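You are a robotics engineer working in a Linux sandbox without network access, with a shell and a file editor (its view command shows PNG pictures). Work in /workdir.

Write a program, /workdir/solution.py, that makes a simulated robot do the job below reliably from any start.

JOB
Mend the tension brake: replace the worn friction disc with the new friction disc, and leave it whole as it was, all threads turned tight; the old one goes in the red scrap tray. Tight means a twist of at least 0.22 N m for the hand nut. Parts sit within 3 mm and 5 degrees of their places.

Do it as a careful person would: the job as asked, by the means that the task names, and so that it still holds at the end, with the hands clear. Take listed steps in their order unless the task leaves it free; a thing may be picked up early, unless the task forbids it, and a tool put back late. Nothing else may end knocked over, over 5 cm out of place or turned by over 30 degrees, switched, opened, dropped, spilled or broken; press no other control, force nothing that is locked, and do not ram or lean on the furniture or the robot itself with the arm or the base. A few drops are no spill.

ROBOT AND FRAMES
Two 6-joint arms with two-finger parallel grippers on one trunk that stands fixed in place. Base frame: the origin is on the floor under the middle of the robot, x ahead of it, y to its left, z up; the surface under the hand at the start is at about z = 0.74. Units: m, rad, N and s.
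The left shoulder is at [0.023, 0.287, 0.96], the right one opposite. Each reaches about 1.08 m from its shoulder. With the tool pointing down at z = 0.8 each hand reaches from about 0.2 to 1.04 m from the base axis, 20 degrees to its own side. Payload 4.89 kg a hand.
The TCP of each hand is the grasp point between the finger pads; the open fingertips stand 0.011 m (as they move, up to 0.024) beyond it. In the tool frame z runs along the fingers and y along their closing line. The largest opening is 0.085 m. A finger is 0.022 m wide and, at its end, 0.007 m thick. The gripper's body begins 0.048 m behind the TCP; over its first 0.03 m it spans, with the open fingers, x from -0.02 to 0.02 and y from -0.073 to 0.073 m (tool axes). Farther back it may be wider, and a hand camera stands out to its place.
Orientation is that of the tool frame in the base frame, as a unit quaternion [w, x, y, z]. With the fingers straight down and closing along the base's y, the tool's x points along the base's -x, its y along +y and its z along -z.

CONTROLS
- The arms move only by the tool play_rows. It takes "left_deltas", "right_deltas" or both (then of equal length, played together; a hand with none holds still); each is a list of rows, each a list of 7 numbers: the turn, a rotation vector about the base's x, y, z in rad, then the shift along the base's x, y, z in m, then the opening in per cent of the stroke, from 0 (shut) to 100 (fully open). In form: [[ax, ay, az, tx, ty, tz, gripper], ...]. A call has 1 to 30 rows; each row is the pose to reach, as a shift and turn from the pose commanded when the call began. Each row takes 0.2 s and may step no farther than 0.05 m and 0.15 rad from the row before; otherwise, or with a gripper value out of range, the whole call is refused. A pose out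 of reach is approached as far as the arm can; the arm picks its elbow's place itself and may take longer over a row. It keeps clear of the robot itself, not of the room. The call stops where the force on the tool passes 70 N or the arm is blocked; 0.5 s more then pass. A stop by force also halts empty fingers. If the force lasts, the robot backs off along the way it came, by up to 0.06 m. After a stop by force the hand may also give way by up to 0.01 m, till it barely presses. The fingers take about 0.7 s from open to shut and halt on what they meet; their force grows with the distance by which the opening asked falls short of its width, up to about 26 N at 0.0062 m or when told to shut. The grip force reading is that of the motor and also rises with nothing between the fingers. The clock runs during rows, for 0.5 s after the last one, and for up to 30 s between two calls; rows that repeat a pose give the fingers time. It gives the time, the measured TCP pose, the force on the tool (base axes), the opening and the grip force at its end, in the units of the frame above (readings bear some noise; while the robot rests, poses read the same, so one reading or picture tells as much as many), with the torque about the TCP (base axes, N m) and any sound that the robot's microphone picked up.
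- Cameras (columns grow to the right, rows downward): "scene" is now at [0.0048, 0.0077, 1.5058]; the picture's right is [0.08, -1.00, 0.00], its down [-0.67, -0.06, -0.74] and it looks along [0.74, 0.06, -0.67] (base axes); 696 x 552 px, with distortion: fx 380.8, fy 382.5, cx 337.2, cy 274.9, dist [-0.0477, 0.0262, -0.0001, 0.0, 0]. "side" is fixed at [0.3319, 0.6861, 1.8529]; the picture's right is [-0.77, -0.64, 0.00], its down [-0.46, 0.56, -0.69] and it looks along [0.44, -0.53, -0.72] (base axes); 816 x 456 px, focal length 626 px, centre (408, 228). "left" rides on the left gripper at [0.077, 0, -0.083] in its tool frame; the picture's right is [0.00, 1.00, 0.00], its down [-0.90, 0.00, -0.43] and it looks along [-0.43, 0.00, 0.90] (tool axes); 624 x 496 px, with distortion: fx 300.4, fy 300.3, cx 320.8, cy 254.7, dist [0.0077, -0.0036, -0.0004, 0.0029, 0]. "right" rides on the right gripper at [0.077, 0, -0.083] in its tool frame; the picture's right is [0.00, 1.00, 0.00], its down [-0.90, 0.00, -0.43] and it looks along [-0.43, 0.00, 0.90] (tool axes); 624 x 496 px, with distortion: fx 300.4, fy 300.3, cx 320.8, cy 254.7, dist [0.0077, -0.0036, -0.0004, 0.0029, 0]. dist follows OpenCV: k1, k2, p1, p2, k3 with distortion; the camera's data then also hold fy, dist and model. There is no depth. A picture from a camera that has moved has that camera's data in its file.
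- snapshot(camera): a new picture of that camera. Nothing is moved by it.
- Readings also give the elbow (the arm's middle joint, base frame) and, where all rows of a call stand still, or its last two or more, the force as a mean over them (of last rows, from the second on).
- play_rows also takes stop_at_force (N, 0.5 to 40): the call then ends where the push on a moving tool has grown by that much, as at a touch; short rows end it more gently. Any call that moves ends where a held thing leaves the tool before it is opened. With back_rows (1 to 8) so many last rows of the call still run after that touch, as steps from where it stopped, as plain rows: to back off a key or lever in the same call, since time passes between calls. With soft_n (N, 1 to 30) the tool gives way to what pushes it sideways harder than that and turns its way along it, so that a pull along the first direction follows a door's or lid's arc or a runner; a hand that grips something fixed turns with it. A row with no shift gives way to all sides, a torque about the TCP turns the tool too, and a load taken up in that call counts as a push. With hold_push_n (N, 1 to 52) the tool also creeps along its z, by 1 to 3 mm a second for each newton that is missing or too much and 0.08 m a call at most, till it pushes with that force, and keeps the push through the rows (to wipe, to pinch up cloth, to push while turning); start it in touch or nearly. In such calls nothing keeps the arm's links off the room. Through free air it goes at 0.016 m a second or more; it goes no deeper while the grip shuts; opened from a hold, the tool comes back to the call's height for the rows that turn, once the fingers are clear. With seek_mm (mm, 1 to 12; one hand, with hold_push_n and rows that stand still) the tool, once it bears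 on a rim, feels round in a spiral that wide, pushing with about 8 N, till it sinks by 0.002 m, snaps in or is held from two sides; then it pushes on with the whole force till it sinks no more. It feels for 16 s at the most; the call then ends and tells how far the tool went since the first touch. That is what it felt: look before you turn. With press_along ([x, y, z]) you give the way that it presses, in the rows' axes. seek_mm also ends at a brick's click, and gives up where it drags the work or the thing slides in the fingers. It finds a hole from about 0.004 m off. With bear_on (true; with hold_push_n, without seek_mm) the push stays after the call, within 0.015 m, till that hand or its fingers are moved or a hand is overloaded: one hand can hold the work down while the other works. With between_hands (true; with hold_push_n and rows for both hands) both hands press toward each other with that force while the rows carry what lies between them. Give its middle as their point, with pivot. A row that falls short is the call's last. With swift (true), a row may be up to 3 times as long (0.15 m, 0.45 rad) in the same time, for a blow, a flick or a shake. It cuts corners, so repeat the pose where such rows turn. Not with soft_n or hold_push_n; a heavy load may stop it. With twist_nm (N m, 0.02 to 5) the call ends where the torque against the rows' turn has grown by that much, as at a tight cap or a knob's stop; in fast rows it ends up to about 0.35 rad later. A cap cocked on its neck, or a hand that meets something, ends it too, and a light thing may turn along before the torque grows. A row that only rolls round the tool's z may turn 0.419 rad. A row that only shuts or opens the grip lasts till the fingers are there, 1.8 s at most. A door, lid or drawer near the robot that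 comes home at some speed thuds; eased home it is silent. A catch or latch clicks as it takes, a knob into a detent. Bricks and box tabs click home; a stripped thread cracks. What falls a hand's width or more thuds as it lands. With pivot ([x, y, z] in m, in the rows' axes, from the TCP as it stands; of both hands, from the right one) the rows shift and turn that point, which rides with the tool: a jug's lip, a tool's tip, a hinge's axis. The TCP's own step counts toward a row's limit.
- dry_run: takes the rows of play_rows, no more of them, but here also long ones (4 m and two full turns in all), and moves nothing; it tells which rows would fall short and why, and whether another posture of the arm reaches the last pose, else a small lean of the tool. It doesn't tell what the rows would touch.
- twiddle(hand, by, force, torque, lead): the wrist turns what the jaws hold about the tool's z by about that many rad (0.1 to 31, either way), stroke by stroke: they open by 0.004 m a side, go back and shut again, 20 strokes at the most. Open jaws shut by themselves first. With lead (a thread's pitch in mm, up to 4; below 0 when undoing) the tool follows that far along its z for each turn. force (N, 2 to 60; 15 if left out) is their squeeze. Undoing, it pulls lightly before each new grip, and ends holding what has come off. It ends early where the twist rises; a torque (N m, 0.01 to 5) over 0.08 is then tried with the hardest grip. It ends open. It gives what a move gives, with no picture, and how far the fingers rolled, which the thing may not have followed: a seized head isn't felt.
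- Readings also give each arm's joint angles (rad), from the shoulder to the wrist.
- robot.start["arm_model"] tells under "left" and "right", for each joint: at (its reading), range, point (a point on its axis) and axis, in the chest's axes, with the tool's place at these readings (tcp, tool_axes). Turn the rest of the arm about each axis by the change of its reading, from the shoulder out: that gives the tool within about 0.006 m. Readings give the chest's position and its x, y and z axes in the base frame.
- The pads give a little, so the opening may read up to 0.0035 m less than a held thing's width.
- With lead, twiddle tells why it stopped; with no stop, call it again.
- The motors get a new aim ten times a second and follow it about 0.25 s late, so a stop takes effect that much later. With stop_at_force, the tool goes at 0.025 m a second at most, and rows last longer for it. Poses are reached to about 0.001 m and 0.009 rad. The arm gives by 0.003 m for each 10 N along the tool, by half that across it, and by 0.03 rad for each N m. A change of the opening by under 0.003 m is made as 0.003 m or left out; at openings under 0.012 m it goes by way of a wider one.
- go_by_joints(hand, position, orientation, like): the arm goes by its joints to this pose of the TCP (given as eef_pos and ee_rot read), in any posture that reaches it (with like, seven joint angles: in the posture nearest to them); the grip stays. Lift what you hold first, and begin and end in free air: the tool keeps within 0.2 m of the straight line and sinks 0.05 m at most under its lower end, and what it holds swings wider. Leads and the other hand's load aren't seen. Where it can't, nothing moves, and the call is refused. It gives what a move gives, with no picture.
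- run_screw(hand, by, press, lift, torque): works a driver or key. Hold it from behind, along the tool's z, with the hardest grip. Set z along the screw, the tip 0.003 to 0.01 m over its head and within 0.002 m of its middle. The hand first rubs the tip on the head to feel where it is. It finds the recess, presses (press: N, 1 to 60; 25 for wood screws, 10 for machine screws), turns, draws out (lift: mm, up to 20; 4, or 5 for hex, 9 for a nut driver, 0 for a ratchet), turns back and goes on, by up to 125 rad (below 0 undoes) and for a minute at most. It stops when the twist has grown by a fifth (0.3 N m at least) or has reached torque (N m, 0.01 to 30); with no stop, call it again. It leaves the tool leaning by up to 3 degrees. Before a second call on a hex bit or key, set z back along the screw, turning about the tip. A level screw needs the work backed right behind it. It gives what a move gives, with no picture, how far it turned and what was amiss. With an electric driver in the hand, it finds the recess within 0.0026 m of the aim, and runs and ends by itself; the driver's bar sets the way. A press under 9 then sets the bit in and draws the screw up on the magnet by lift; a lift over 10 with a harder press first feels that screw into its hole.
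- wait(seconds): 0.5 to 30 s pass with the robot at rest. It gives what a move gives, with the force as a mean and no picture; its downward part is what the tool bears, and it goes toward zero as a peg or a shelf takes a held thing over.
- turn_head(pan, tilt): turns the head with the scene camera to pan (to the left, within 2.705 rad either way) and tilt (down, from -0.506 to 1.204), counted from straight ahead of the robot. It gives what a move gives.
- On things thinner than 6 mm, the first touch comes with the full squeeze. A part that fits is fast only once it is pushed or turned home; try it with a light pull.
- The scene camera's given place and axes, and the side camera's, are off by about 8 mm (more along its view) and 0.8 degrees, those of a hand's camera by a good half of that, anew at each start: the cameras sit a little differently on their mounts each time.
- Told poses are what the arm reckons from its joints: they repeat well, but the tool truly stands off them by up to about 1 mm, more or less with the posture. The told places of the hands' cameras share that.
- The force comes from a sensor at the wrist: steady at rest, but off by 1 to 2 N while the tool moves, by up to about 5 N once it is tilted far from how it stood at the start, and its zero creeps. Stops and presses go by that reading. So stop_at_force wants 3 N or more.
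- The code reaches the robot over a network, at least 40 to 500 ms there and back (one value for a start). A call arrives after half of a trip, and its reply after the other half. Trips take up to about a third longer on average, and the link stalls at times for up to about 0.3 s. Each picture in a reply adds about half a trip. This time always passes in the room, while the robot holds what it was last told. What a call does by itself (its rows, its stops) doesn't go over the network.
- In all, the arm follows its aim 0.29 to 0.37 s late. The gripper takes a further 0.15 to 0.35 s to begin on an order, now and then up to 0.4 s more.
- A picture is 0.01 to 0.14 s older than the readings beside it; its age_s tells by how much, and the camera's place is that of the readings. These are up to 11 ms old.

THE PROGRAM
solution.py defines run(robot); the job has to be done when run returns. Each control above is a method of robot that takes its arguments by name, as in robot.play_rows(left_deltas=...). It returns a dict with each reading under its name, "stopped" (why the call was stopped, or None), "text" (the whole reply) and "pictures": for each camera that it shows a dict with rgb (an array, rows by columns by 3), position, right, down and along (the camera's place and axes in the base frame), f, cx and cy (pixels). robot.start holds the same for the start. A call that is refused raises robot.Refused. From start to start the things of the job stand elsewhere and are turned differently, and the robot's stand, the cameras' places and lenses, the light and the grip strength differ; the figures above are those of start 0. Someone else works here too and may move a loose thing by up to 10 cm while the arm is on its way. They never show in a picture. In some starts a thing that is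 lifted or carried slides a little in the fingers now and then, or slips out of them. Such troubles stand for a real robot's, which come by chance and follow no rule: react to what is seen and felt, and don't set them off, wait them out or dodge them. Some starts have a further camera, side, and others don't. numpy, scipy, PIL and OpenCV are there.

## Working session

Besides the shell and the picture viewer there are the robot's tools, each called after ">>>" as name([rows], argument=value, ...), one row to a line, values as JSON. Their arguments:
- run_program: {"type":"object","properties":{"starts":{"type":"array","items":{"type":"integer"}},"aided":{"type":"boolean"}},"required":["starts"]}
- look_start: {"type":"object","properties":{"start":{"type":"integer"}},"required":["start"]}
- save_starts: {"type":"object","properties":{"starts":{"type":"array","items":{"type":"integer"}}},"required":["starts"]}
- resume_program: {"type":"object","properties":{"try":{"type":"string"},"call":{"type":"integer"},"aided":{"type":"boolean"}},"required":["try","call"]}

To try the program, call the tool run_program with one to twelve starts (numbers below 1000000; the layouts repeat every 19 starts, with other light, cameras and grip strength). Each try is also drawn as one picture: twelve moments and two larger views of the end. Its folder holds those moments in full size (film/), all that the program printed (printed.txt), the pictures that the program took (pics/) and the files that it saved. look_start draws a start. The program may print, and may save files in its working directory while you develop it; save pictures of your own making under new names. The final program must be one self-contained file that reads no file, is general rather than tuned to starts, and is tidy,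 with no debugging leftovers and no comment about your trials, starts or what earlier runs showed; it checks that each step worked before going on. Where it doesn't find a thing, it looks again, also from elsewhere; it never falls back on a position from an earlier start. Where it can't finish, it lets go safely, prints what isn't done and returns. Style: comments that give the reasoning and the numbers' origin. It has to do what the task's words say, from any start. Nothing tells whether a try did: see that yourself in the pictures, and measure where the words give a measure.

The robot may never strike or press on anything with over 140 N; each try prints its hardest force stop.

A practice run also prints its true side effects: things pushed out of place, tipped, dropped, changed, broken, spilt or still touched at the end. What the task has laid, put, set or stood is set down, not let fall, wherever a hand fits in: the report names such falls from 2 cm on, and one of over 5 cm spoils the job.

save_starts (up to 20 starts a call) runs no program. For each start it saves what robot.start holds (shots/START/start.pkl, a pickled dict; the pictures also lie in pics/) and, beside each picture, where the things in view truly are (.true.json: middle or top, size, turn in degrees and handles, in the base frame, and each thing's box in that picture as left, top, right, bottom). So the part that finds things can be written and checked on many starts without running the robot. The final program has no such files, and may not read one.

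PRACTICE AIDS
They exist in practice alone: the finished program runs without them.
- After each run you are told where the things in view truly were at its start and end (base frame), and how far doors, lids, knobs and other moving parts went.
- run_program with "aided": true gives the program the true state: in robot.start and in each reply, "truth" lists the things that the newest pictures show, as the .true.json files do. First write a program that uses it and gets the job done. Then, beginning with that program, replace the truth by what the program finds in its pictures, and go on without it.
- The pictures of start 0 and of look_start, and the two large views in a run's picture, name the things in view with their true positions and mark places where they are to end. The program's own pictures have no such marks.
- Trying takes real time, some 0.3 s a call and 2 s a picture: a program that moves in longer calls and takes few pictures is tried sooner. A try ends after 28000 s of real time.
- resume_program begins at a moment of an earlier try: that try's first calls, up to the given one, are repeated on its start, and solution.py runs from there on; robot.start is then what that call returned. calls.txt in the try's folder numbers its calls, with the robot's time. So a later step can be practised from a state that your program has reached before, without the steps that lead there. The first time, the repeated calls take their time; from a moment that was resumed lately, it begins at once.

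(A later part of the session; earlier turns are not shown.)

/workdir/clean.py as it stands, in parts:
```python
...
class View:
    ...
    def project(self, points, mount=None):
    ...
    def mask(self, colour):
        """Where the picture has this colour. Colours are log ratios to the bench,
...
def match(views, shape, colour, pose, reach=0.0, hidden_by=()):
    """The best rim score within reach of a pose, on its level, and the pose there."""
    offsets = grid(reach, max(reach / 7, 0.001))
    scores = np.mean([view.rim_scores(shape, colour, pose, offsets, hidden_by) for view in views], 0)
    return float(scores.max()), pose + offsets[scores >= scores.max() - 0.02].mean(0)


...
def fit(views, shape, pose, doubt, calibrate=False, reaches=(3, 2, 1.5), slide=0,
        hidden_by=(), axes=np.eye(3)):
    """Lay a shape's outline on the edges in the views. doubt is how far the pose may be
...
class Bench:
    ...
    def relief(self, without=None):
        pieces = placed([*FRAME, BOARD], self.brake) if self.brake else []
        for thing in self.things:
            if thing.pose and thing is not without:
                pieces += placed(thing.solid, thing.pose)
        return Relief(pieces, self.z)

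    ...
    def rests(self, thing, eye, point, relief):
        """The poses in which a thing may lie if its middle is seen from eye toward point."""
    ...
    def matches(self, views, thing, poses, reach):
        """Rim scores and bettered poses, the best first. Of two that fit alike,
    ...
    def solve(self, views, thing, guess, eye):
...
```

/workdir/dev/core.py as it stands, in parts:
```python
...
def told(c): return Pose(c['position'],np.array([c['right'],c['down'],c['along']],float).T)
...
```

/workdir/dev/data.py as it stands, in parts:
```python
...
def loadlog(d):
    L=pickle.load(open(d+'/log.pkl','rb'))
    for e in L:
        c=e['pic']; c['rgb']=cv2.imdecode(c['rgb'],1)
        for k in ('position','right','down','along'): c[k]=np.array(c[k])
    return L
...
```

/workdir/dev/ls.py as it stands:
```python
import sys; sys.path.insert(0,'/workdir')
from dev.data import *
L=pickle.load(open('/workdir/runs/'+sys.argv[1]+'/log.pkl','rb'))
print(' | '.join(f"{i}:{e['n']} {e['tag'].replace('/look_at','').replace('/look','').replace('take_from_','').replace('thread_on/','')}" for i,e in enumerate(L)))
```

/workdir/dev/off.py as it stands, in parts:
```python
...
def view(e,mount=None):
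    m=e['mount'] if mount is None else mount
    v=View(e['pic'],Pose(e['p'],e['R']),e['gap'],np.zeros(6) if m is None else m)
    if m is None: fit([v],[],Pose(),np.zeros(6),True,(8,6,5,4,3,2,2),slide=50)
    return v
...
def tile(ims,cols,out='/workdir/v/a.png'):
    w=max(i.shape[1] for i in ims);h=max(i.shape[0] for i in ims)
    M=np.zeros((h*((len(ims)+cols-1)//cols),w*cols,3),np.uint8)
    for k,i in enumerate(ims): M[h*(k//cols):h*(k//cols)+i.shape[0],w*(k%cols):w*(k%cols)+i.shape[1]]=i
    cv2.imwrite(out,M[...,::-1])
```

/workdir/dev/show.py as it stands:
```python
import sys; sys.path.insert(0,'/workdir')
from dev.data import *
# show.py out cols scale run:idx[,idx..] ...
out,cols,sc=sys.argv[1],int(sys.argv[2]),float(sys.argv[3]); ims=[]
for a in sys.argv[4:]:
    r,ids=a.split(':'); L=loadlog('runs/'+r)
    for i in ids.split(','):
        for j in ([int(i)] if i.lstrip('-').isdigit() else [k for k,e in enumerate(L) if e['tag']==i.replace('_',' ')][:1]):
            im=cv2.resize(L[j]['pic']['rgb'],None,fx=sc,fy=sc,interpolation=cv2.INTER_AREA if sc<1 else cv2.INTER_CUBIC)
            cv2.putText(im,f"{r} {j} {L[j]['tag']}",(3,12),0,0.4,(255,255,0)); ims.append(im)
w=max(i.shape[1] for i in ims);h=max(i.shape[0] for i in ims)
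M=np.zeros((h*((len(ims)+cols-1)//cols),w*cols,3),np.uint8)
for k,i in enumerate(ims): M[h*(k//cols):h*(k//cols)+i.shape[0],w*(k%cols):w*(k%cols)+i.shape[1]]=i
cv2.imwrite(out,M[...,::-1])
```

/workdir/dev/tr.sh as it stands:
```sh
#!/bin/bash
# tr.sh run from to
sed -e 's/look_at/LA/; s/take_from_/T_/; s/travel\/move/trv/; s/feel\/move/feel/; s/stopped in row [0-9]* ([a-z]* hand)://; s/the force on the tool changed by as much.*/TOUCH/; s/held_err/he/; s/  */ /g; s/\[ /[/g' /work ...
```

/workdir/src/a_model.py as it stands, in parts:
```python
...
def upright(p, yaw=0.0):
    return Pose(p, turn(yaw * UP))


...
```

>>> run_program(starts=[13,14,15,16,17,18,19,20,22,24,25,26], aided=true)

```text
start 13: the program ran to its end; ended at 589 s after 259 calls; force stops 0; side effects: none; picture: runs/018_start13/film.png
truly, at the start (base frame, m): new friction disc middle [0.888, 0.159, 0.766], turned -16.0 degrees; brake drum middle [0.78, -0.05, 0.804], turned -90.0 degrees; pressure plate middle [0.78, -0.074, 0.827], turned -90.0 degrees; brake spring middle [0.78, -0.05, 0.851], turned -90.0 degrees; thrust collar middle [0.78, -0.05, 0.872], turned -90.0 degrees; hand nut middle [0.78, -0.05, 0.889], turned -90.0 degrees; red scrap tray top [0.87, -0.35, 0.745], turned -90.0 degrees; scrap tray middle [0.87, -0.35, 0.757], turned -90.0 degrees
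truly, at the end (base frame, m): new friction disc middle [0.78, -0.05, 0.784], turned -12.0 degrees; brake drum middle [0.78, -0.05, 0.804], turned -90.0 degrees; pressure plate middle [0.78, -0.074, 0.827], turned -90.0 degrees; brake spring middle [0.781, -0.05, 0.851], turned -81.0 degrees; thrust collar middle [0.78, -0.05, 0.872], turned -90.0 degrees; hand nut middle [0.78, -0.05, 0.889], turned 126.0 degrees; worn friction disc middle [0.868, -0.35, 0.749], turned -90.0 degrees; red scrap tray top [0.87, -0.35, 0.745], turned -90.0 degrees
hand nut tightened to 0.34 N m
done: the new disc is in, the brake is closed, the worn disc is in the tray

start 14: the program ran to its end; ended at 596 s after 253 calls; force stops 0; side effects: none; picture: runs/018_start14/film.png
truly, at the start (base frame, m): new friction disc middle [0.769, 0.205, 0.766], turned 16.0 degrees; brake drum middle [0.78, -0.05, 0.804], turned -90.0 degrees; pressure plate middle [0.78, -0.074, 0.827], turned -90.0 degrees; brake spring middle [0.78, -0.05, 0.851], turned -90.0 degrees; thrust collar middle [0.78, -0.05, 0.872], turned -90.0 degrees; hand nut middle [0.78, -0.05, 0.889], turned -90.0 degrees; red scrap tray top [0.87, -0.35, 0.745], turned -90.0 degrees
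truly, at the end (base frame, m): new friction disc middle [0.78, -0.05, 0.784], turned 15.0 degrees; brake drum middle [0.78, -0.05, 0.804], turned -86.0 degrees; pressure plate middle [0.78, -0.074, 0.827], turned -89.0 degrees; brake spring middle [0.781, -0.05, 0.851], turned -90.0 degrees; thrust collar middle [0.78, -0.05, 0.872], turned -90.0 degrees; hand nut middle [0.78, -0.05, 0.889], turned 104.0 degrees; worn friction disc middle [0.866, -0.351, 0.749], turned -94.0 degrees; red scrap tray top [0.87, -0.35, 0.745], turned -90.0 degrees
hand nut tightened to 0.38 N m
done: the new disc is in, the brake is closed, the worn disc is in the tray

start 15: the program ran to its end; ended at 597 s after 220 calls; force stops 0; side effects: none; picture: runs/018_start15/film.png
truly, at the start (base frame, m): new friction disc middle [0.851, 0.307, 0.766], turned -2.0 degrees; brake drum middle [0.78, 0.05, 0.804], turned -90.0 degrees; pressure plate middle [0.78, 0.026, 0.827], turned -90.0 degrees; brake spring middle [0.78, 0.05, 0.851], turned -90.0 degrees; thrust collar middle [0.78, 0.05, 0.872], turned -90.0 degrees; hand nut middle [0.78, 0.05, 0.889], turned -90.0 degrees; red scrap tray top [0.87, -0.25, 0.745], turned -90.0 degrees; disc peg middle [0.851, 0.307, 0.758], turned -92.0 degrees
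truly, at the end (base frame, m): 
the fingers shut to 0 mm, not on the hand nut; trying again
stopped: the hand nut was not found
not done: take the hand nut off; take the thrust collar off; take the brake spring off; take the pressure plate off; take the brake drum off; put the worn disc in the scrap tray; fit the new disc; fit the brake drum; fit the pressure plate; fit the brake spring; fit the thrust collar; fit the hand nut; see that the brake is whole

start 16: the program ran to its end; ended at 214 s after 103 calls; force stops 0; side effects: none; picture: runs/018_start16/film.png
truly, at the start (base frame, m): new friction disc middle [0.933, 0.235, 0.766], turned 31.0 degrees; brake drum middle [0.78, 0.05, 0.804], turned -90.0 degrees; pressure plate middle [0.78, 0.026, 0.827], turned -90.0 degrees; brake spring middle [0.78, 0.05, 0.851], turned -90.0 degrees; thrust collar middle [0.78, 0.05, 0.872], turned -90.0 degrees; hand nut middle [0.78, 0.05, 0.889], turned -90.0 degrees; red scrap tray top [0.87, -0.25, 0.745], turned -90.0 degrees
truly, at the end (base frame, m): new friction disc middle [0.933, 0.235, 0.766], turned 31.0 degrees; brake drum middle [0.78, 0.05, 0.804], turned -90.0 degrees; pressure plate middle [0.78, 0.026, 0.827], turned -90.0 degrees; brake spring middle [0.78, 0.05, 0.851], turned -90.0 degrees; thrust collar middle [0.78, 0.05, 0.872], turned -90.0 degrees; hand nut middle [0.78, 0.05, 0.889], turned -90.0 degrees; worn friction disc middle [0.78, 0.05, 0.784], turned -90.0 degrees; red scrap tray top [0.87, -0.25, 0.745], turned -90.0 degrees
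stopped: the new disc was not found
not done: find the new disc and the tray; take the hand nut off; take the thrust collar off; take the brake spring off; take the pressure plate off; take the brake drum off; put the worn disc in the scrap tray; fit the new disc; fit the brake drum; fit the pressure plate; fit the brake spring; fit the thrust collar; fit the hand nut; see that the brake is whole

start 17: the program ran to its end; ended at 573 s after 248 calls; force stops 0; side effects: none; picture: runs/018_start17/film.png
truly, at the start (base frame, m): new friction disc middle [0.791, 0.2, 0.766], turned 4.0 degrees; brake drum middle [0.78, -0.05, 0.804], turned -90.0 degrees; pressure plate middle [0.78, -0.074, 0.827], turned -90.0 degrees; brake spring middle [0.78, -0.05, 0.851], turned -90.0 degrees; thrust collar middle [0.78, -0.05, 0.872], turned -90.0 degrees; hand nut middle [0.78, -0.05, 0.889], turned -90.0 degrees; red scrap tray top [0.87, -0.35, 0.745], turned -90.0 degrees
truly, at the end (base frame, m): new friction disc middle [0.78, -0.05, 0.784], turned 4.0 degrees; brake drum middle [0.78, -0.05, 0.804], turned -89.0 degrees; pressure plate middle [0.781, -0.074, 0.827], turned -89.0 degrees; brake spring middle [0.779, -0.05, 0.851], turned -90.0 degrees; thrust collar middle [0.78, -0.05, 0.872], turned -90.0 degrees; hand nut middle [0.78, -0.05, 0.889], turned -172.0 degrees; worn friction disc middle [0.869, -0.349, 0.749], turned -90.0 degrees; red scrap tray top [0.87, -0.35, 0.745], turned -90.0 degrees
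hand nut tightened to 0.34 N m
done: the new disc is in, the brake is closed, the worn disc is in the tray

start 18: the program ran to its end; ended at 612 s after 258 calls; force stops 0; side effects: none; picture: runs/018_start18/film.png
truly, at the start (base frame, m): new friction disc middle [0.745, 0.236, 0.766], turned -37.0 degrees; brake drum middle [0.78, 0.05, 0.804], turned -90.0 degrees; pressure plate middle [0.78, 0.026, 0.827], turned -90.0 degrees; brake spring middle [0.78, 0.05, 0.851], turned -90.0 degrees; thrust collar middle [0.78, 0.05, 0.872], turned -90.0 degrees; hand nut middle [0.78, 0.05, 0.889], turned -90.0 degrees; red scrap tray top [0.87, -0.25, 0.745], turned -90.0 degrees; disc peg middle [0.745, 0.236, 0.758], turned -127.0 degrees
truly, at the end (base frame, m): new friction disc middle [0.78, 0.05, 0.784], turned -37.0 degrees; brake drum middle [0.78, 0.05, 0.804], turned -90.0 degrees; pressure plate middle [0.78, 0.026, 0.827], turned -91.0 degrees; brake spring middle [0.78, 0.05, 0.851], turned -90.0 degrees; thrust collar middle [0.78, 0.05, 0.872], turned -90.0 degrees; hand nut middle [0.78, 0.05, 0.889], turned -176.0 degrees; worn friction disc middle [0.866, -0.251, 0.749], turned -90.0 degrees; red scrap tray top [0.87, -0.25, 0.745], turned -90.0 degrees
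the fingers shut to 0 mm, not on the pressure plate; trying again
hand nut tightened to 0.42 N m
done: the new disc is in, the brake is closed, the worn disc is in the tray

start 19: the program ran to its end; ended at 218 s after 113 calls; force stops 0; side effects: none; picture: runs/018_start19/film.png
truly, at the start (base frame, m): new friction disc middle [0.903, 0.238, 0.766], turned 31.0 degrees; brake drum middle [0.78, -0.05, 0.804], turned -90.0 degrees; pressure plate middle [0.78, -0.074, 0.827], turned -90.0 degrees; brake spring middle [0.78, -0.05, 0.851], turned -90.0 degrees; thrust collar middle [0.78, -0.05, 0.872], turned -90.0 degrees; hand nut middle [0.78, -0.05, 0.889], turned -90.0 degrees; red scrap tray top [0.87, -0.35, 0.745], turned -90.0 degrees
truly, at the end (base frame, m): new friction disc middle [0.903, 0.238, 0.766], turned 31.0 degrees; brake drum middle [0.78, -0.05, 0.804], turned -90.0 degrees; pressure plate middle [0.78, -0.074, 0.827], turned -90.0 degrees; brake spring middle [0.78, -0.05, 0.851], turned -90.0 degrees; thrust collar middle [0.78, -0.05, 0.872], turned -90.0 degrees; hand nut middle [0.78, -0.05, 0.889], turned -90.0 degrees; red scrap tray top [0.87, -0.35, 0.745], turned -90.0 degrees
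stopped: the new disc was not found
not done: find the new disc and the tray; take the hand nut off; take the thrust collar off; take the brake spring off; take the pressure plate off; take the brake drum off; put the worn disc in the scrap tray; fit the new disc; fit the brake drum; fit the pressure plate; fit the brake spring; fit the thrust collar; fit the hand nut; see that the brake is whole

start 20: the program ran to its end; ended at 247 s after 123 calls; force stops 0; side effects: none; picture: runs/018_start20/film.png
truly, at the start (base frame, m): new friction disc middle [0.942, 0.38, 0.766], turned -39.0 degrees; brake drum middle [0.83, 0.1, 0.804], turned -90.0 degrees; pressure plate middle [0.83, 0.076, 0.827], turned -90.0 degrees; brake spring middle [0.83, 0.1, 0.851], turned -90.0 degrees; thrust collar middle [0.83, 0.1, 0.872], turned -90.0 degrees; hand nut middle [0.83, 0.1, 0.889], turned -90.0 degrees; red scrap tray top [0.92, -0.2, 0.745], turned -90.0 degrees
truly, at the end (base frame, m): new friction disc middle [0.942, 0.38, 0.766], turned -39.0 degrees; brake drum middle [0.83, 0.1, 0.804], turned -90.0 degrees; pressure plate middle [0.83, 0.076, 0.827], turned -90.0 degrees; brake spring middle [0.83, 0.1, 0.851], turned -90.0 degrees; thrust collar middle [0.83, 0.1, 0.872], turned -90.0 degrees; hand nut middle [0.83, 0.1, 0.889], turned -90.0 degrees; red scrap tray top [0.92, -0.2, 0.745], turned -90.0 degrees
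stopped: the new disc was not found
not done: find the new disc and the tray; take the hand nut off; take the thrust collar off; take the brake spring off; take the pressure plate off; take the brake drum off; put the worn disc in the scrap tray; fit the new disc; fit the brake drum; fit the pressure plate; fit the brake spring; fit the thrust collar; fit the hand nut; see that the brake is whole

start 22: the program ran to its end; ended at 603 s after 245 calls; force stops 0; side effects: none; picture: runs/018_start22/film.png
truly, at the start (base frame, m): new friction disc middle [0.755, 0.201, 0.766], turned -16.0 degrees; brake drum middle [0.78, 0.05, 0.804], turned -90.0 degrees; pressure plate middle [0.78, 0.026, 0.827], turned -90.0 degrees; brake spring middle [0.78, 0.05, 0.851], turned -90.0 degrees; thrust collar middle [0.78, 0.05, 0.872], turned -90.0 degrees; hand nut middle [0.78, 0.05, 0.889], turned -90.0 degrees; red scrap tray top [0.87, -0.25, 0.745], turned -90.0 degrees; disc peg middle [0.755, 0.201, 0.758], turned -106.0 degrees
truly, at the end (base frame, m): new friction disc middle [0.78, 0.05, 0.784], turned -16.0 degrees; brake drum middle [0.78, 0.05, 0.804], turned -90.0 degrees; pressure plate middle [0.78, 0.026, 0.827], turned -90.0 degrees; brake spring middle [0.78, 0.05, 0.851], turned -90.0 degrees; thrust collar middle [0.78, 0.05, 0.872], turned -90.0 degrees; hand nut middle [0.78, 0.05, 0.889], turned -173.0 degrees; worn friction disc middle [0.865, -0.251, 0.749], turned -90.0 degrees; red scrap tray top [0.87, -0.25, 0.745], turned -90.0 degrees
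hand nut tightened to 0.34 N m
done: the new disc is in, the brake is closed, the worn disc is in the tray

start 24: the program ran to its end; ended at 576 s after 248 calls; force stops 0; side effects: none; picture: runs/018_start24/film.png
truly, at the start (base frame, m): new friction disc middle [0.78, 0.164, 0.766], turned 36.0 degrees; brake drum middle [0.78, 0.0, 0.804], turned -90.0 degrees; pressure plate middle [0.78, -0.024, 0.827], turned -90.0 degrees; brake spring middle [0.78, 0.0, 0.851], turned -90.0 degrees; thrust collar middle [0.78, 0.0, 0.872], turned -90.0 degrees; hand nut middle [0.78, 0.0, 0.889], turned -90.0 degrees; red scrap tray top [0.87, -0.3, 0.745], turned -90.0 degrees; disc peg middle [0.78, 0.164, 0.758], turned -54.0 degrees
truly, at the end (base frame, m): new friction disc middle [0.78, 0.0, 0.784], turned 36.0 degrees; brake drum middle [0.78, 0.0, 0.804], turned -89.0 degrees; pressure plate middle [0.78, -0.024, 0.827], turned -89.0 degrees; brake spring middle [0.781, 0.001, 0.851], turned -82.0 degrees; thrust collar middle [0.78, 0.0, 0.872], turned -90.0 degrees; hand nut middle [0.78, 0.0, 0.889], turned -171.0 degrees; worn friction disc middle [0.868, -0.297, 0.749], turned -90.0 degrees; red scrap tray top [0.87, -0.3, 0.745], turned -90.0 degrees
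hand nut tightened to 0.35 N m
done: the new disc is in, the brake is closed, the worn disc is in the tray

start 25: the program ran to its end; ended at 635 s after 263 calls; force stops 0; side effects: none; picture: runs/018_start25/film.png
truly, at the start (base frame, m): new friction disc middle [0.88, 0.221, 0.766], turned -18.0 degrees; brake drum middle [0.78, -0.05, 0.804], turned -90.0 degrees; pressure plate middle [0.78, -0.074, 0.827], turned -90.0 degrees; brake spring middle [0.78, -0.05, 0.851], turned -90.0 degrees; thrust collar middle [0.78, -0.05, 0.872], turned -90.0 degrees; hand nut middle [0.78, -0.05, 0.889], turned -90.0 degrees; red scrap tray top [0.87, -0.35, 0.745], turned -90.0 degrees
truly, at the end (base frame, m): new friction disc middle [0.78, -0.05, 0.784], turned -17.0 degrees; brake drum middle [0.78, -0.05, 0.804], turned -89.0 degrees; pressure plate middle [0.781, -0.074, 0.827], turned -89.0 degrees; brake spring middle [0.781, -0.05, 0.851], turned -92.0 degrees; thrust collar middle [0.78, -0.05, 0.872], turned -90.0 degrees; hand nut middle [0.78, -0.05, 0.889], turned 128.0 degrees; worn friction disc middle [0.867, -0.351, 0.749], turned -90.0 degrees; red scrap tray top [0.87, -0.35, 0.745], turned -90.0 degrees
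the fingers shut to 0 mm, not on the brake spring; trying again
hand nut tightened to 0.34 N m
done: the new disc is in, the brake is closed, the worn disc is in the tray

start 26: the program ran to its end; ended at 668 s after 260 calls; force stops 0; side effects: none; picture: runs/018_start26/film.png
truly, at the start (base frame, m): new friction disc middle [0.902, 0.291, 0.766], turned -14.0 degrees; brake drum middle [0.83, 0.15, 0.804], turned -90.0 degrees; pressure plate middle [0.83, 0.126, 0.827], turned -90.0 degrees; brake spring middle [0.83, 0.15, 0.851], turned -90.0 degrees; thrust collar middle [0.83, 0.15, 0.872], turned -90.0 degrees; hand nut middle [0.83, 0.15, 0.889], turned -90.0 degrees; red scrap tray top [0.92, -0.15, 0.745], turned -90.0 degrees
truly, at the end (base frame, m): new friction disc middle [0.83, 0.15, 0.784], turned -14.0 degrees; brake drum middle [0.83, 0.15, 0.804], turned -90.0 degrees; pressure plate middle [0.83, 0.126, 0.827], turned -90.0 degrees; brake spring middle [0.83, 0.15, 0.851], turned -90.0 degrees; thrust collar middle [0.83, 0.15, 0.872], turned -90.0 degrees; hand nut middle [0.83, 0.15, 0.889], turned -176.0 degrees; worn friction disc middle [0.919, -0.15, 0.749], turned -90.0 degrees; red scrap tray top [0.92, -0.15, 0.745], turned -90.0 degrees
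hand nut tightened to 0.41 N m
done: the new disc is in, the brake is closed, the worn disc is in the tray
```

```bash
cd /workdir && python dev/ls.py 018_start16; python dev/ls.py 018_start15; python dev/show.py v/a.png 4 0.6 018_start16:4,5,6,7 018_start19:4,5,6,7 018_start20:4,5,6,7
```

```text
0:3 find_brake/surveys | 1:5 find_brake/calibrate | 2:7 find_brake/calibrate | 3:9 find_brake/calibrate | 4:11 find_supplies/locate/surveys | 5:13 find_supplies/locate/measure/close_up | 6:15 find_supplies/locate/measure/close_up | 7:17 find_supplies/locate/surveys | 8:19 find_supplies/locate/measure/close_up | 9:21 find_supplies/locate/measure/close_up | 10:23 find_supplies/locate/surveys | 11:25 find_supplies/locate/measure/close_up | 12:27 find_supplies/locate/measure/close_up | 13:29 find_supplies/locate/surveys | 14:31 find_supplies/locate/surveys | 15:33 find_supplies/locate/surveys | 16:35 find_supplies/locate/measure/close_up | 17:37 find_supplies/locate/measure/close_up | 18:39 find_supplies/locate/surveys | 19:41 find_supplies/locate/measure/close_up | 20:43 find_supplies/locate/measure/close_up | 21:45 find_supplies/locate/surveys | 22:47 find_supplies/locate/surveys | 23:49 find_supplies/locate/surveys | 24:51 find_supplies/locate/surveys | 25:54 find_supplies/locate/surveys | 26:56 find_supplies/locate/surveys | 27:59 find_supplies/locate/surveys | 28:61 find_supplies/locate/surveys | 29:63 find_supplies/locate/surveys | 30:66 find_supplies/locate/measure/close_up | 31:68 find_supplies/locate/measure/close_up | 32:70 find_supplies/locate/surveys | 33:72 find_supplies/locate/measure/close_up | 34:74 find_supplies/locate/measure/close_up | 35:76 find_supplies/locate/surveys | 36:78 find_supplies/locate/surveys | 37:80 find_supplies/locate/surveys | 38:82 find_supplies/locate/surveys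 | 39:84 find_supplies/locate/surveys | 40:86 find_supplies/locate/surveys | 41:88 find_supplies/locate/surveys | 42:90 find_supplies/locate/surveys | 43:92 find_supplies/locate/surveys | 44:95 find_supplies/locate/surveys | 45:97 find_supplies/locate/surveys | 46:100 find_supplies/locate/surveys | 47:102 find_supplies/locate/surveys
0:3 find_brake/surveys | 1:5 find_brake/calibrate | 2:7 find_brake/calibrate | 3:9 find_brake/calibrate | 4:11 find_supplies/locate/surveys | 5:13 find_supplies/locate/measure/close_up | 6:15 find_supplies/locate/measure/close_up | 7:17 find_supplies/locate/surveys | 8:19 find_supplies/locate/measure/close_up | 9:21 find_supplies/locate/measure/close_up | 10:24 find_supplies/calibrate | 11:26 find_supplies/calibrate | 12:28 find_supplies/calibrate | 13:30 find_supplies/locate/surveys | 14:32 find_supplies/locate/measure/close_up | 15:34 find_supplies/locate/measure/close_up | 16:80 nut>ben/locate/surveys | 17:82 nut>ben/locate/measure/close_up | 18:84 nut>ben/locate/measure/close_up | 19:86 nut>ben/locate/measure/close_up | 20:88 nut>ben/locate/measure/close_up | 21:90 nut>ben/locate/surveys | 22:92 nut>ben/locate/measure/close_up | 23:94 nut>ben/locate/measure/close_up | 24:96 nut>ben/locate/measure/close_up | 25:98 nut>ben/locate/measure/close_up | 26:100 nut>ben/locate/measure/close_up | 27:102 nut>ben/locate/measure/close_up | 28:104 nut>ben/locate/surveys | 29:106 nut>ben/locate/measure/close_up | 30:108 nut>ben/locate/measure/close_up | 31:110 nut>ben/locate/measure/close_up | 32:112 nut>ben/locate/measure/close_up | 33:114 nut>ben/locate/measure/close_up | 34:116 nut>ben/locate/measure/close_up | 35:118 nut>ben/locate/surveys | 36:120 nut>ben/locate/measure/close_up | 37:122 nut>ben/locate/measure/close_up | 38:124 nut>ben/locate/measure/close_up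 | 39:126 nut>ben/locate/measure/close_up | 40:128 nut>ben/locate/surveys | 41:130 nut>ben/locate/measure/close_up | 42:132 nut>ben/locate/measure/close_up | 43:134 nut>ben/locate/surveys | 44:136 nut>ben/locate/measure/close_up | 45:138 nut>ben/locate/measure/close_up | 46:140 nut>ben/locate/surveys | 47:142 nut>ben/locate/measure/close_up | 48:144 nut>ben/locate/measure/close_up | 49:146 nut>ben/locate/surveys | 50:148 nut>ben/locate/measure/close_up | 51:150 nut>ben/locate/measure/close_up | 52:152 nut>ben/locate/surveys | 53:154 nut>ben/locate/measure/close_up | 54:156 nut>ben/locate/measure/close_up | 55:158 nut>ben/locate/surveys | 56:160 nut>ben/locate/surveys | 57:163 nut>ben/locate/surveys | 58:166 nut>ben/locate/surveys | 59:169 nut>ben/locate/surveys | 60:172 nut>ben/locate/surveys | 61:174 nut>ben/locate/surveys | 62:176 nut>ben/locate/surveys | 63:179 nut>ben/locate/measure/close_up | 64:181 nut>ben/locate/measure/close_up | 65:183 nut>ben/locate/surveys | 66:185 nut>ben/locate/surveys | 67:187 nut>ben/locate/measure/close_up | 68:189 nut>ben/locate/measure/close_up | 69:191 nut>ben/locate/measure/close_up | 70:193 nut>ben/locate/measure/close_up | 71:195 nut>ben/locate/surveys | 72:197 nut>ben/locate/surveys | 73:199 nut>ben/locate/surveys | 74:201 nut>ben/locate/surveys | 75:203 nut>ben/locate/surveys | 76:205 nut>ben/locate/surveys | 77:207 nut>ben/locate/surveys | 78:210 nut>ben/locate/surveys | 79:213 nut>ben/locate/surveys | 80:216 nut>ben/locate/surveys | 81:219 nut>ben/locate/surveys
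```

View /workdir/v/a.png

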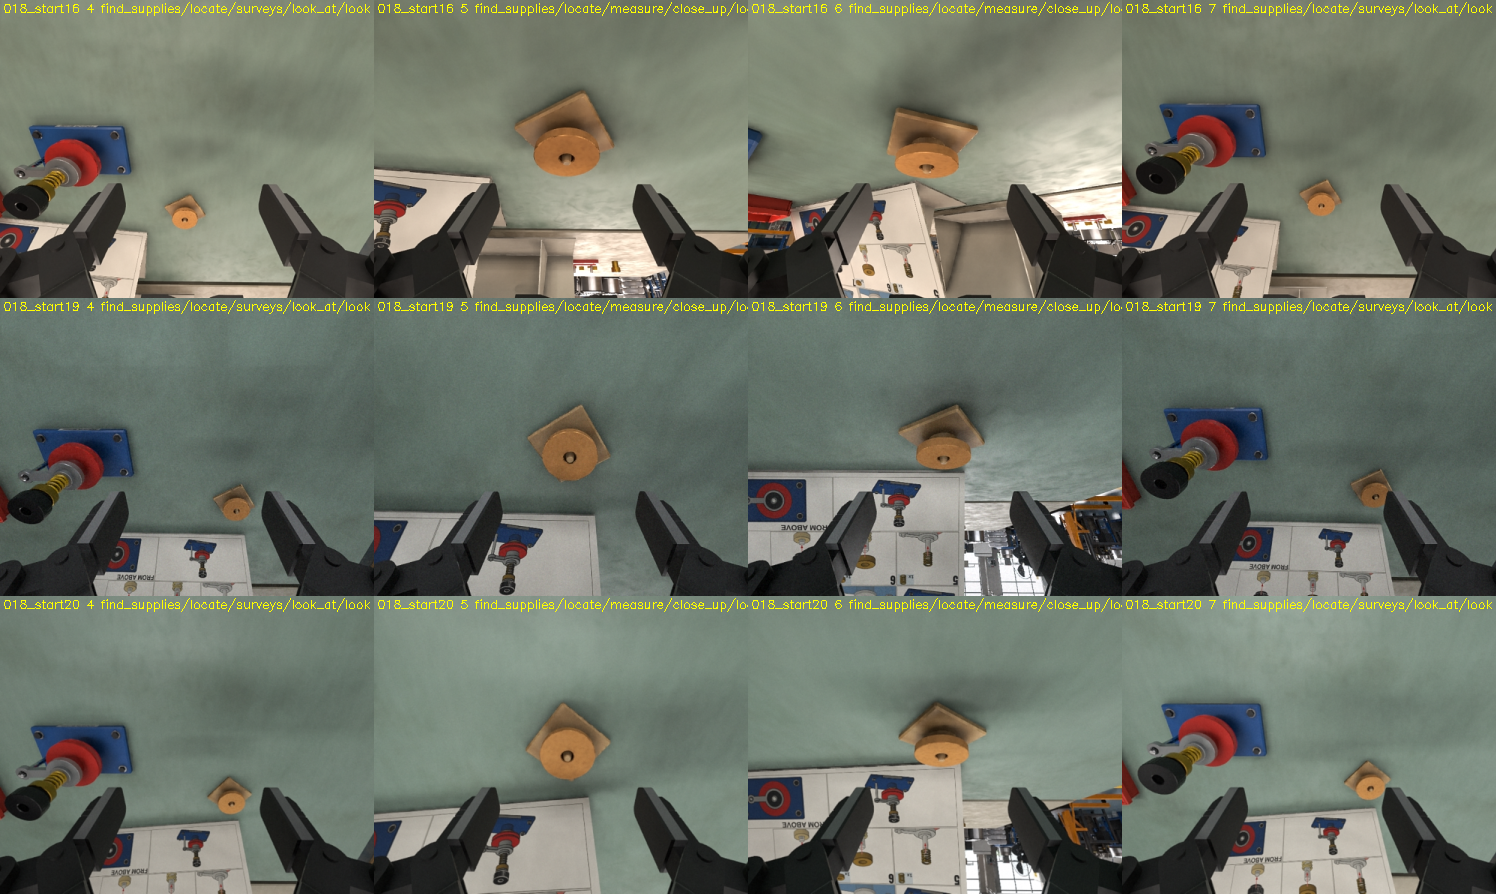

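```bash
cd /workdir && cat dev/data.py; cat > dev/t7.py <<'E'
from dev.off import *
ims=[]
for r in ('018_start16','018_start19','018_start20','018_start13'):
    L=loadlog('runs/'+r); es=L[5:7]; vs=[view(e) for e in es]; J=job(es[0])
    T=es[0]['truth']['new friction disc']; c=np.array(T['centre'])
    pose=upright(c-[0,0,.0045])
    for v,e in zip(vs,es):
        print(r, 'guess',(J.new.pose.p-pose.p)*1e3, 'rim',match([v],J.new.shape,'orange',pose,0.002)[0], 'support',fit([v],J.new.shape,pose,[.004,.004,0,0,0,0])[1])
        q=np.rint(v.project(c)).astype(int); m=v.mask('orange')
        im=e['pic']['rgb'].copy(); im2=im.copy(); im2[m>0]=(255,0,255)
        ims+= [cv2.resize(x[q[1]-100:q[1]+80,q[0]-90:q[0]+90],None,fx=2,fy=2) for x in (im,im2)]
tile(ims,4)
E
python -m dev.t7
```

```text
import pickle, numpy as np, cv2, glob
def loadlog(d):
    L=pickle.load(open(d+'/log.pkl','rb'))
    for e in L:
        c=e['pic']; c['rgb']=cv2.imdecode(c['rgb'],1)
        for k in ('position','right','down','along'): c[k]=np.array(c[k])
    return L
STARTS=[0,1,2,3,4,5,6,7,9,10,11,12]
018_start16 guess [ 18.7  -0.3 -21.2] rim 0.8874655365943909 support 0.9880459830574733
018_start16 guess [ 18.7  -0.3 -21.2] rim 0.9847613573074341 support 0.9070104734544401
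018_start19 guess [-2.6 -1.5 -0.1] rim 0.9996675252914429 support 0.9574468085106383
018_start19 guess [-2.6 -1.5 -0.1] rim 0.9906005859375 support 1.0
018_start20 guess [-4.2 -0.9  0.4] rim 1.0 support 0.8274209334354311
018_start20 guess [-4.2 -0.9  0.4] rim 0.970851480960846 support 0.9538328105737681
018_start13 guess [ 14.6   0.4 -21.2] rim 1.0 support 0.8653846153846154
018_start13 guess [ 14.6   0.4 -21.2] rim 0.9297215938568115 support 0.8383990150280098
```

View /workdir/v/a.png

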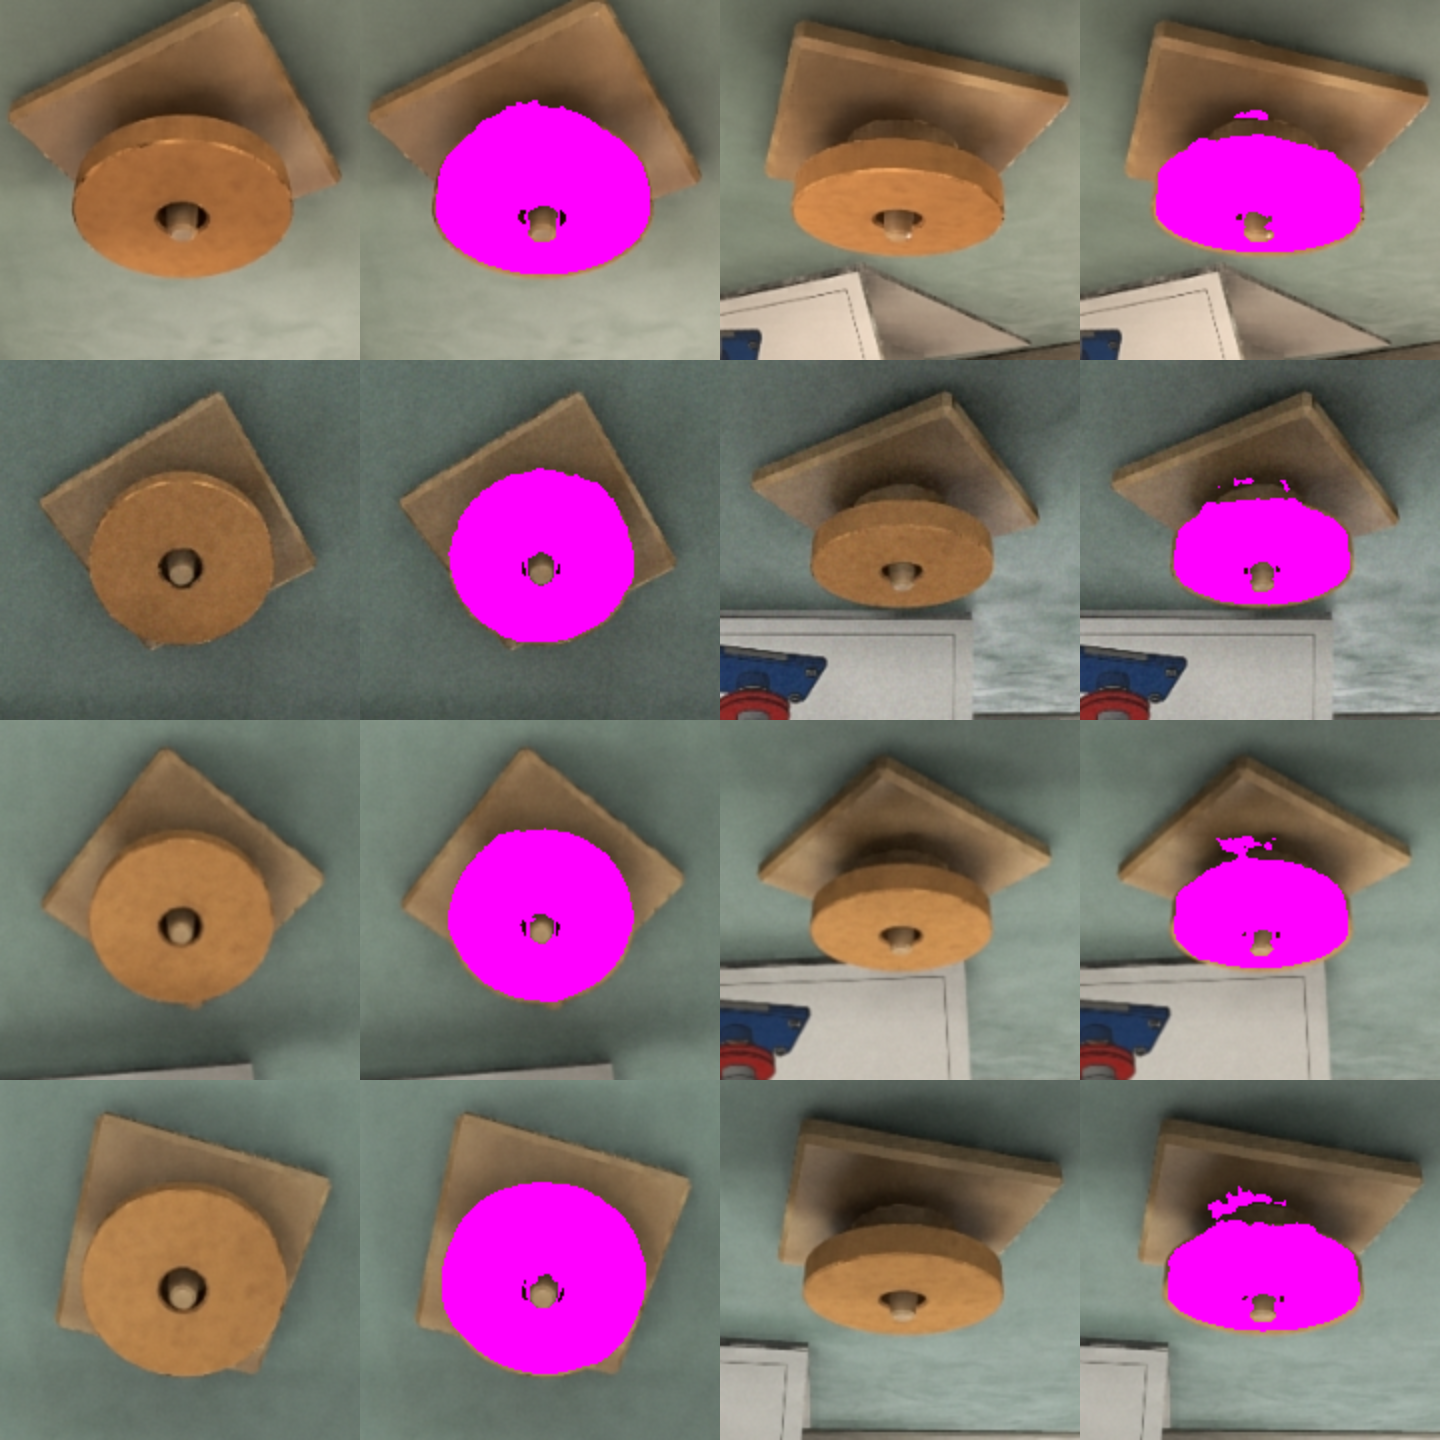

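```bash
cd /workdir && cat > dev/t7.py <<'E'
from dev.off import *
for r in ('018_start16','018_start19','018_start20','018_start13'):
    L=loadlog('runs/'+r); es=L[5:7]; vs=[view(e) for e in es]; J=job(es[0]); eye=view(L[4]).told.p
    T=es[0]['truth']['new friction disc']; c=np.array(T['centre'])
    print(r,[e['cam'] for e in L[4:7]],[e['mount'] is None for e in L[4:7]])
    p=J.solve(vs,J.new,J.new.pose,eye)
    print(p and (p(J.new.middle)-c)*1e3)
    for s,p in J.matches(vs,J.new,J.rests(J.new,eye,J.new.pose(J.new.middle),J.relief(J.new)),.012)[:6]: print('  ',round(s,2),(p(J.new.middle)-c)*1e3,p.tilt)
    print([(None if e['mount'] is None else (e['mount']*1e3).round(1)) for e in L[3:8]])
E
python -m dev.t7
```

```text
018_start16 ['left', 'left', 'left'] [False, False, False]
None
   0.37 [-0.4 -1.   0.8] 0.0
   0.25 [-4.5  3.5 -0.2] 0.9599310885968814
   0.17 [ 1.9 -5.8 -9.9] 0.4363323129985822
   0.16 [ 3.2 -3.2 -9.9] 0.4363323129985822
   0.16 [15.4 -0.3 -9.9] 0.4363323129985822
   0.15 [-1.9  2.3 -9.9] 0.4363323129985822
[array([ 0.4,  4.2,  5.5, -3.6,  4.3,  4.7]), array([ 0. ,  3.5,  6.6, -6.9,  3.6, -6. ]), array([ 0. ,  3.5,  6.6, -6.9,  3.6, -6. ]), array([ 0. ,  3.5,  6.6, -6.9,  3.6, -6. ]), array([ 0. ,  3.5,  6.6, -6.9,  3.6, -6. ])]
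018_start19 ['left', 'left', 'left'] [False, False, False]
None
   0.0 [ 17.6   4.8 -22.1] 0.0
   0.0 [-2.6 -1.5 -0.1] 0.0
[array([-1.5, -1.4,  0.8,  0.3, -6.2,  4.2]), array([-0.9, -3.5,  5.3, -0.5, -8.8,  4.8]), array([-0.9, -3.5,  5.3, -0.5, -8.8,  4.8]), array([-0.9, -3.5,  5.3, -0.5, -8.8,  4.8]), array([-0.9, -3.5,  5.3, -0.5, -8.8,  4.8])]
018_start20 ['left', 'left', 'left'] [False, False, False]
None
   0.46 [-0.8 -0.   0.4] 0.0
   0.21 [  9.2   0.2 -21.6] 0.0
[array([-0.6,  2.2,  3. , -1.7, -1.9,  1.1]), array([-0.2, -0.2,  7.3, -1.8, -3.3,  0.9]), array([-0.2, -0.2,  7.3, -1.8, -3.3,  0.9]), array([-0.2, -0.2,  7.3, -1.8, -3.3,  0.9]), array([-0.2, -0.2,  7.3, -1.8, -3.3,  0.9])]
018_start13 ['left', 'left', 'left'] [False, False, False]
None
   0.0 [ 14.6   0.4 -21.2] 0.0
   0.0 [-4.6 -0.2  0.8] 0.0
[array([ 3.2,  1.6, -2.4, -5.3, -0.7, -5.9]), array([ 3.6,  1.9, -2.9, -2.1, -2.8, -4.6]), array([ 3.6,  1.9, -2.9, -2.1, -2.8, -4.6]), array([ 3.6,  1.9, -2.9, -2.1, -2.8, -4.6]), array([ 3.6,  1.9, -2.9, -2.1, -2.8, -4.6])]
```

```bash
cd /workdir && dev/tr.sh 018_start15 66 84 170; python dev/show.py v/a.png 3 0.8 018_start15:16,17,18,19,20,21
```

```text
66 146.6 l nut>ben/T_spindle/unscrew/regrip/roll [780.5 50.5 913.8] f [-0.3, 0.1, 0.0] tz 0.01 gap 0.0567 
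67 147.8 l nut>ben/T_spindle/unscrew/regrip/settle/move [780.5 50.6 913.8] f [-0.4, 0.3, -0.1] tz 0.02 gap 0.0567 
68 149.5 l nut>ben/T_spindle/unscrew/regrip/grasp [780.6 50.1 914. ] f [2.5, -0.7, 1.4] tz 0.02 gap 0.0407 
69 154.2 l nut>ben/T_spindle/unscrew/roll [780.6 50.1 919.4] f [-0.6, 0.2, -0.6] tz 0.0 gap 0.0407 he [-0.6 0.9 -0.9] tilt 0 yaw 31.0 
70 155.7 l nut>ben/T_spindle/unscrew/regrip/release [780.5 50.1 920.4] f [-0.5, 0.2, 0.0] tz 0.0 gap 0.0567 
71 159.4 l nut>ben/T_spindle/unscrew/regrip/roll [780.6 50.1 920.3] f [0.0, 0.2, 0.0] tz 0.0 gap 0.0567 
72 160.6 l nut>ben/T_spindle/unscrew/regrip/settle/move [780.4 50.1 914.6] f [-0.1, 0.4, 0.3] tz 0.01 gap 0.0567 
73 162.5 l nut>ben/T_spindle/unscrew/regrip/grasp [780.4 50.1 914.7] f [-0.1, 0.3, 0.2] tz 0.02 gap 0.0 
74 164.1 l nut>ben/T_spindle/unscrew/regrip/grasp [780.4 50.1 914.7] f [0.0, 0.3, 0.2] tz 0.01 gap 0.0 
75 166.1 l nut>ben/recover/wait [780.4 50.1 914.7] f [0.0, 0.3, 0.5] tz 0.01 gap 0.0 
76 167.9 l nut>ben/recover/release [780.4 50.1 914.7] f [-0.1, 0.4, 0.2] tz 0.01 gap 0.0575 
77 170.9 l nut>ben/recover/back_off/feel [780.4 50.1 964.6] f [-0.4, 0.3, -0.4] tz -0.01 gap 0.0575 
78 173.0 l nut>ben/recover/roll [780.5 50.2 964.6] f [-0.5, 0.4, -0.3] tz 0.01 gap 0.0575 
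79 174.8 l nut>ben/locate/surveys/LA/trv [702.6 50.2 981.7] f [0.0, 0.2, 0.0] tz 0.01 gap 0.0853 
80 174.8 l nut>ben/locate/surveys/LA/look [702.6 50.2 981.7] f [0.0, 0.2, 0.0] tz 0.01 gap 0.0853 
81 182.8 l nut>ben/locate/measure/close_up/LA/trv [815.9 -18.3 861.1] f [-0.5, 0.5, 0.6] tz 0.0 gap 0.0853 
82 182.8 l nut>ben/locate/measure/close_up/LA/look [815.9 -18.3 861.1] f [-0.5, 0.5, 0.6] tz 0.0 gap 0.0853 
83 186.0 l nut>ben/locate/measure/close_up/LA/trv [753.8 -45.4 863.8] f [0.1, 0.6, 0.3] tz 0.02 gap 0.0853 
84 186.0 l nut>ben/locate/measure/close_up/LA/look [753.8 -45.4 863.8] f [0.1, 0.6, 0.3] tz 0.02 gap 0.0853 
```

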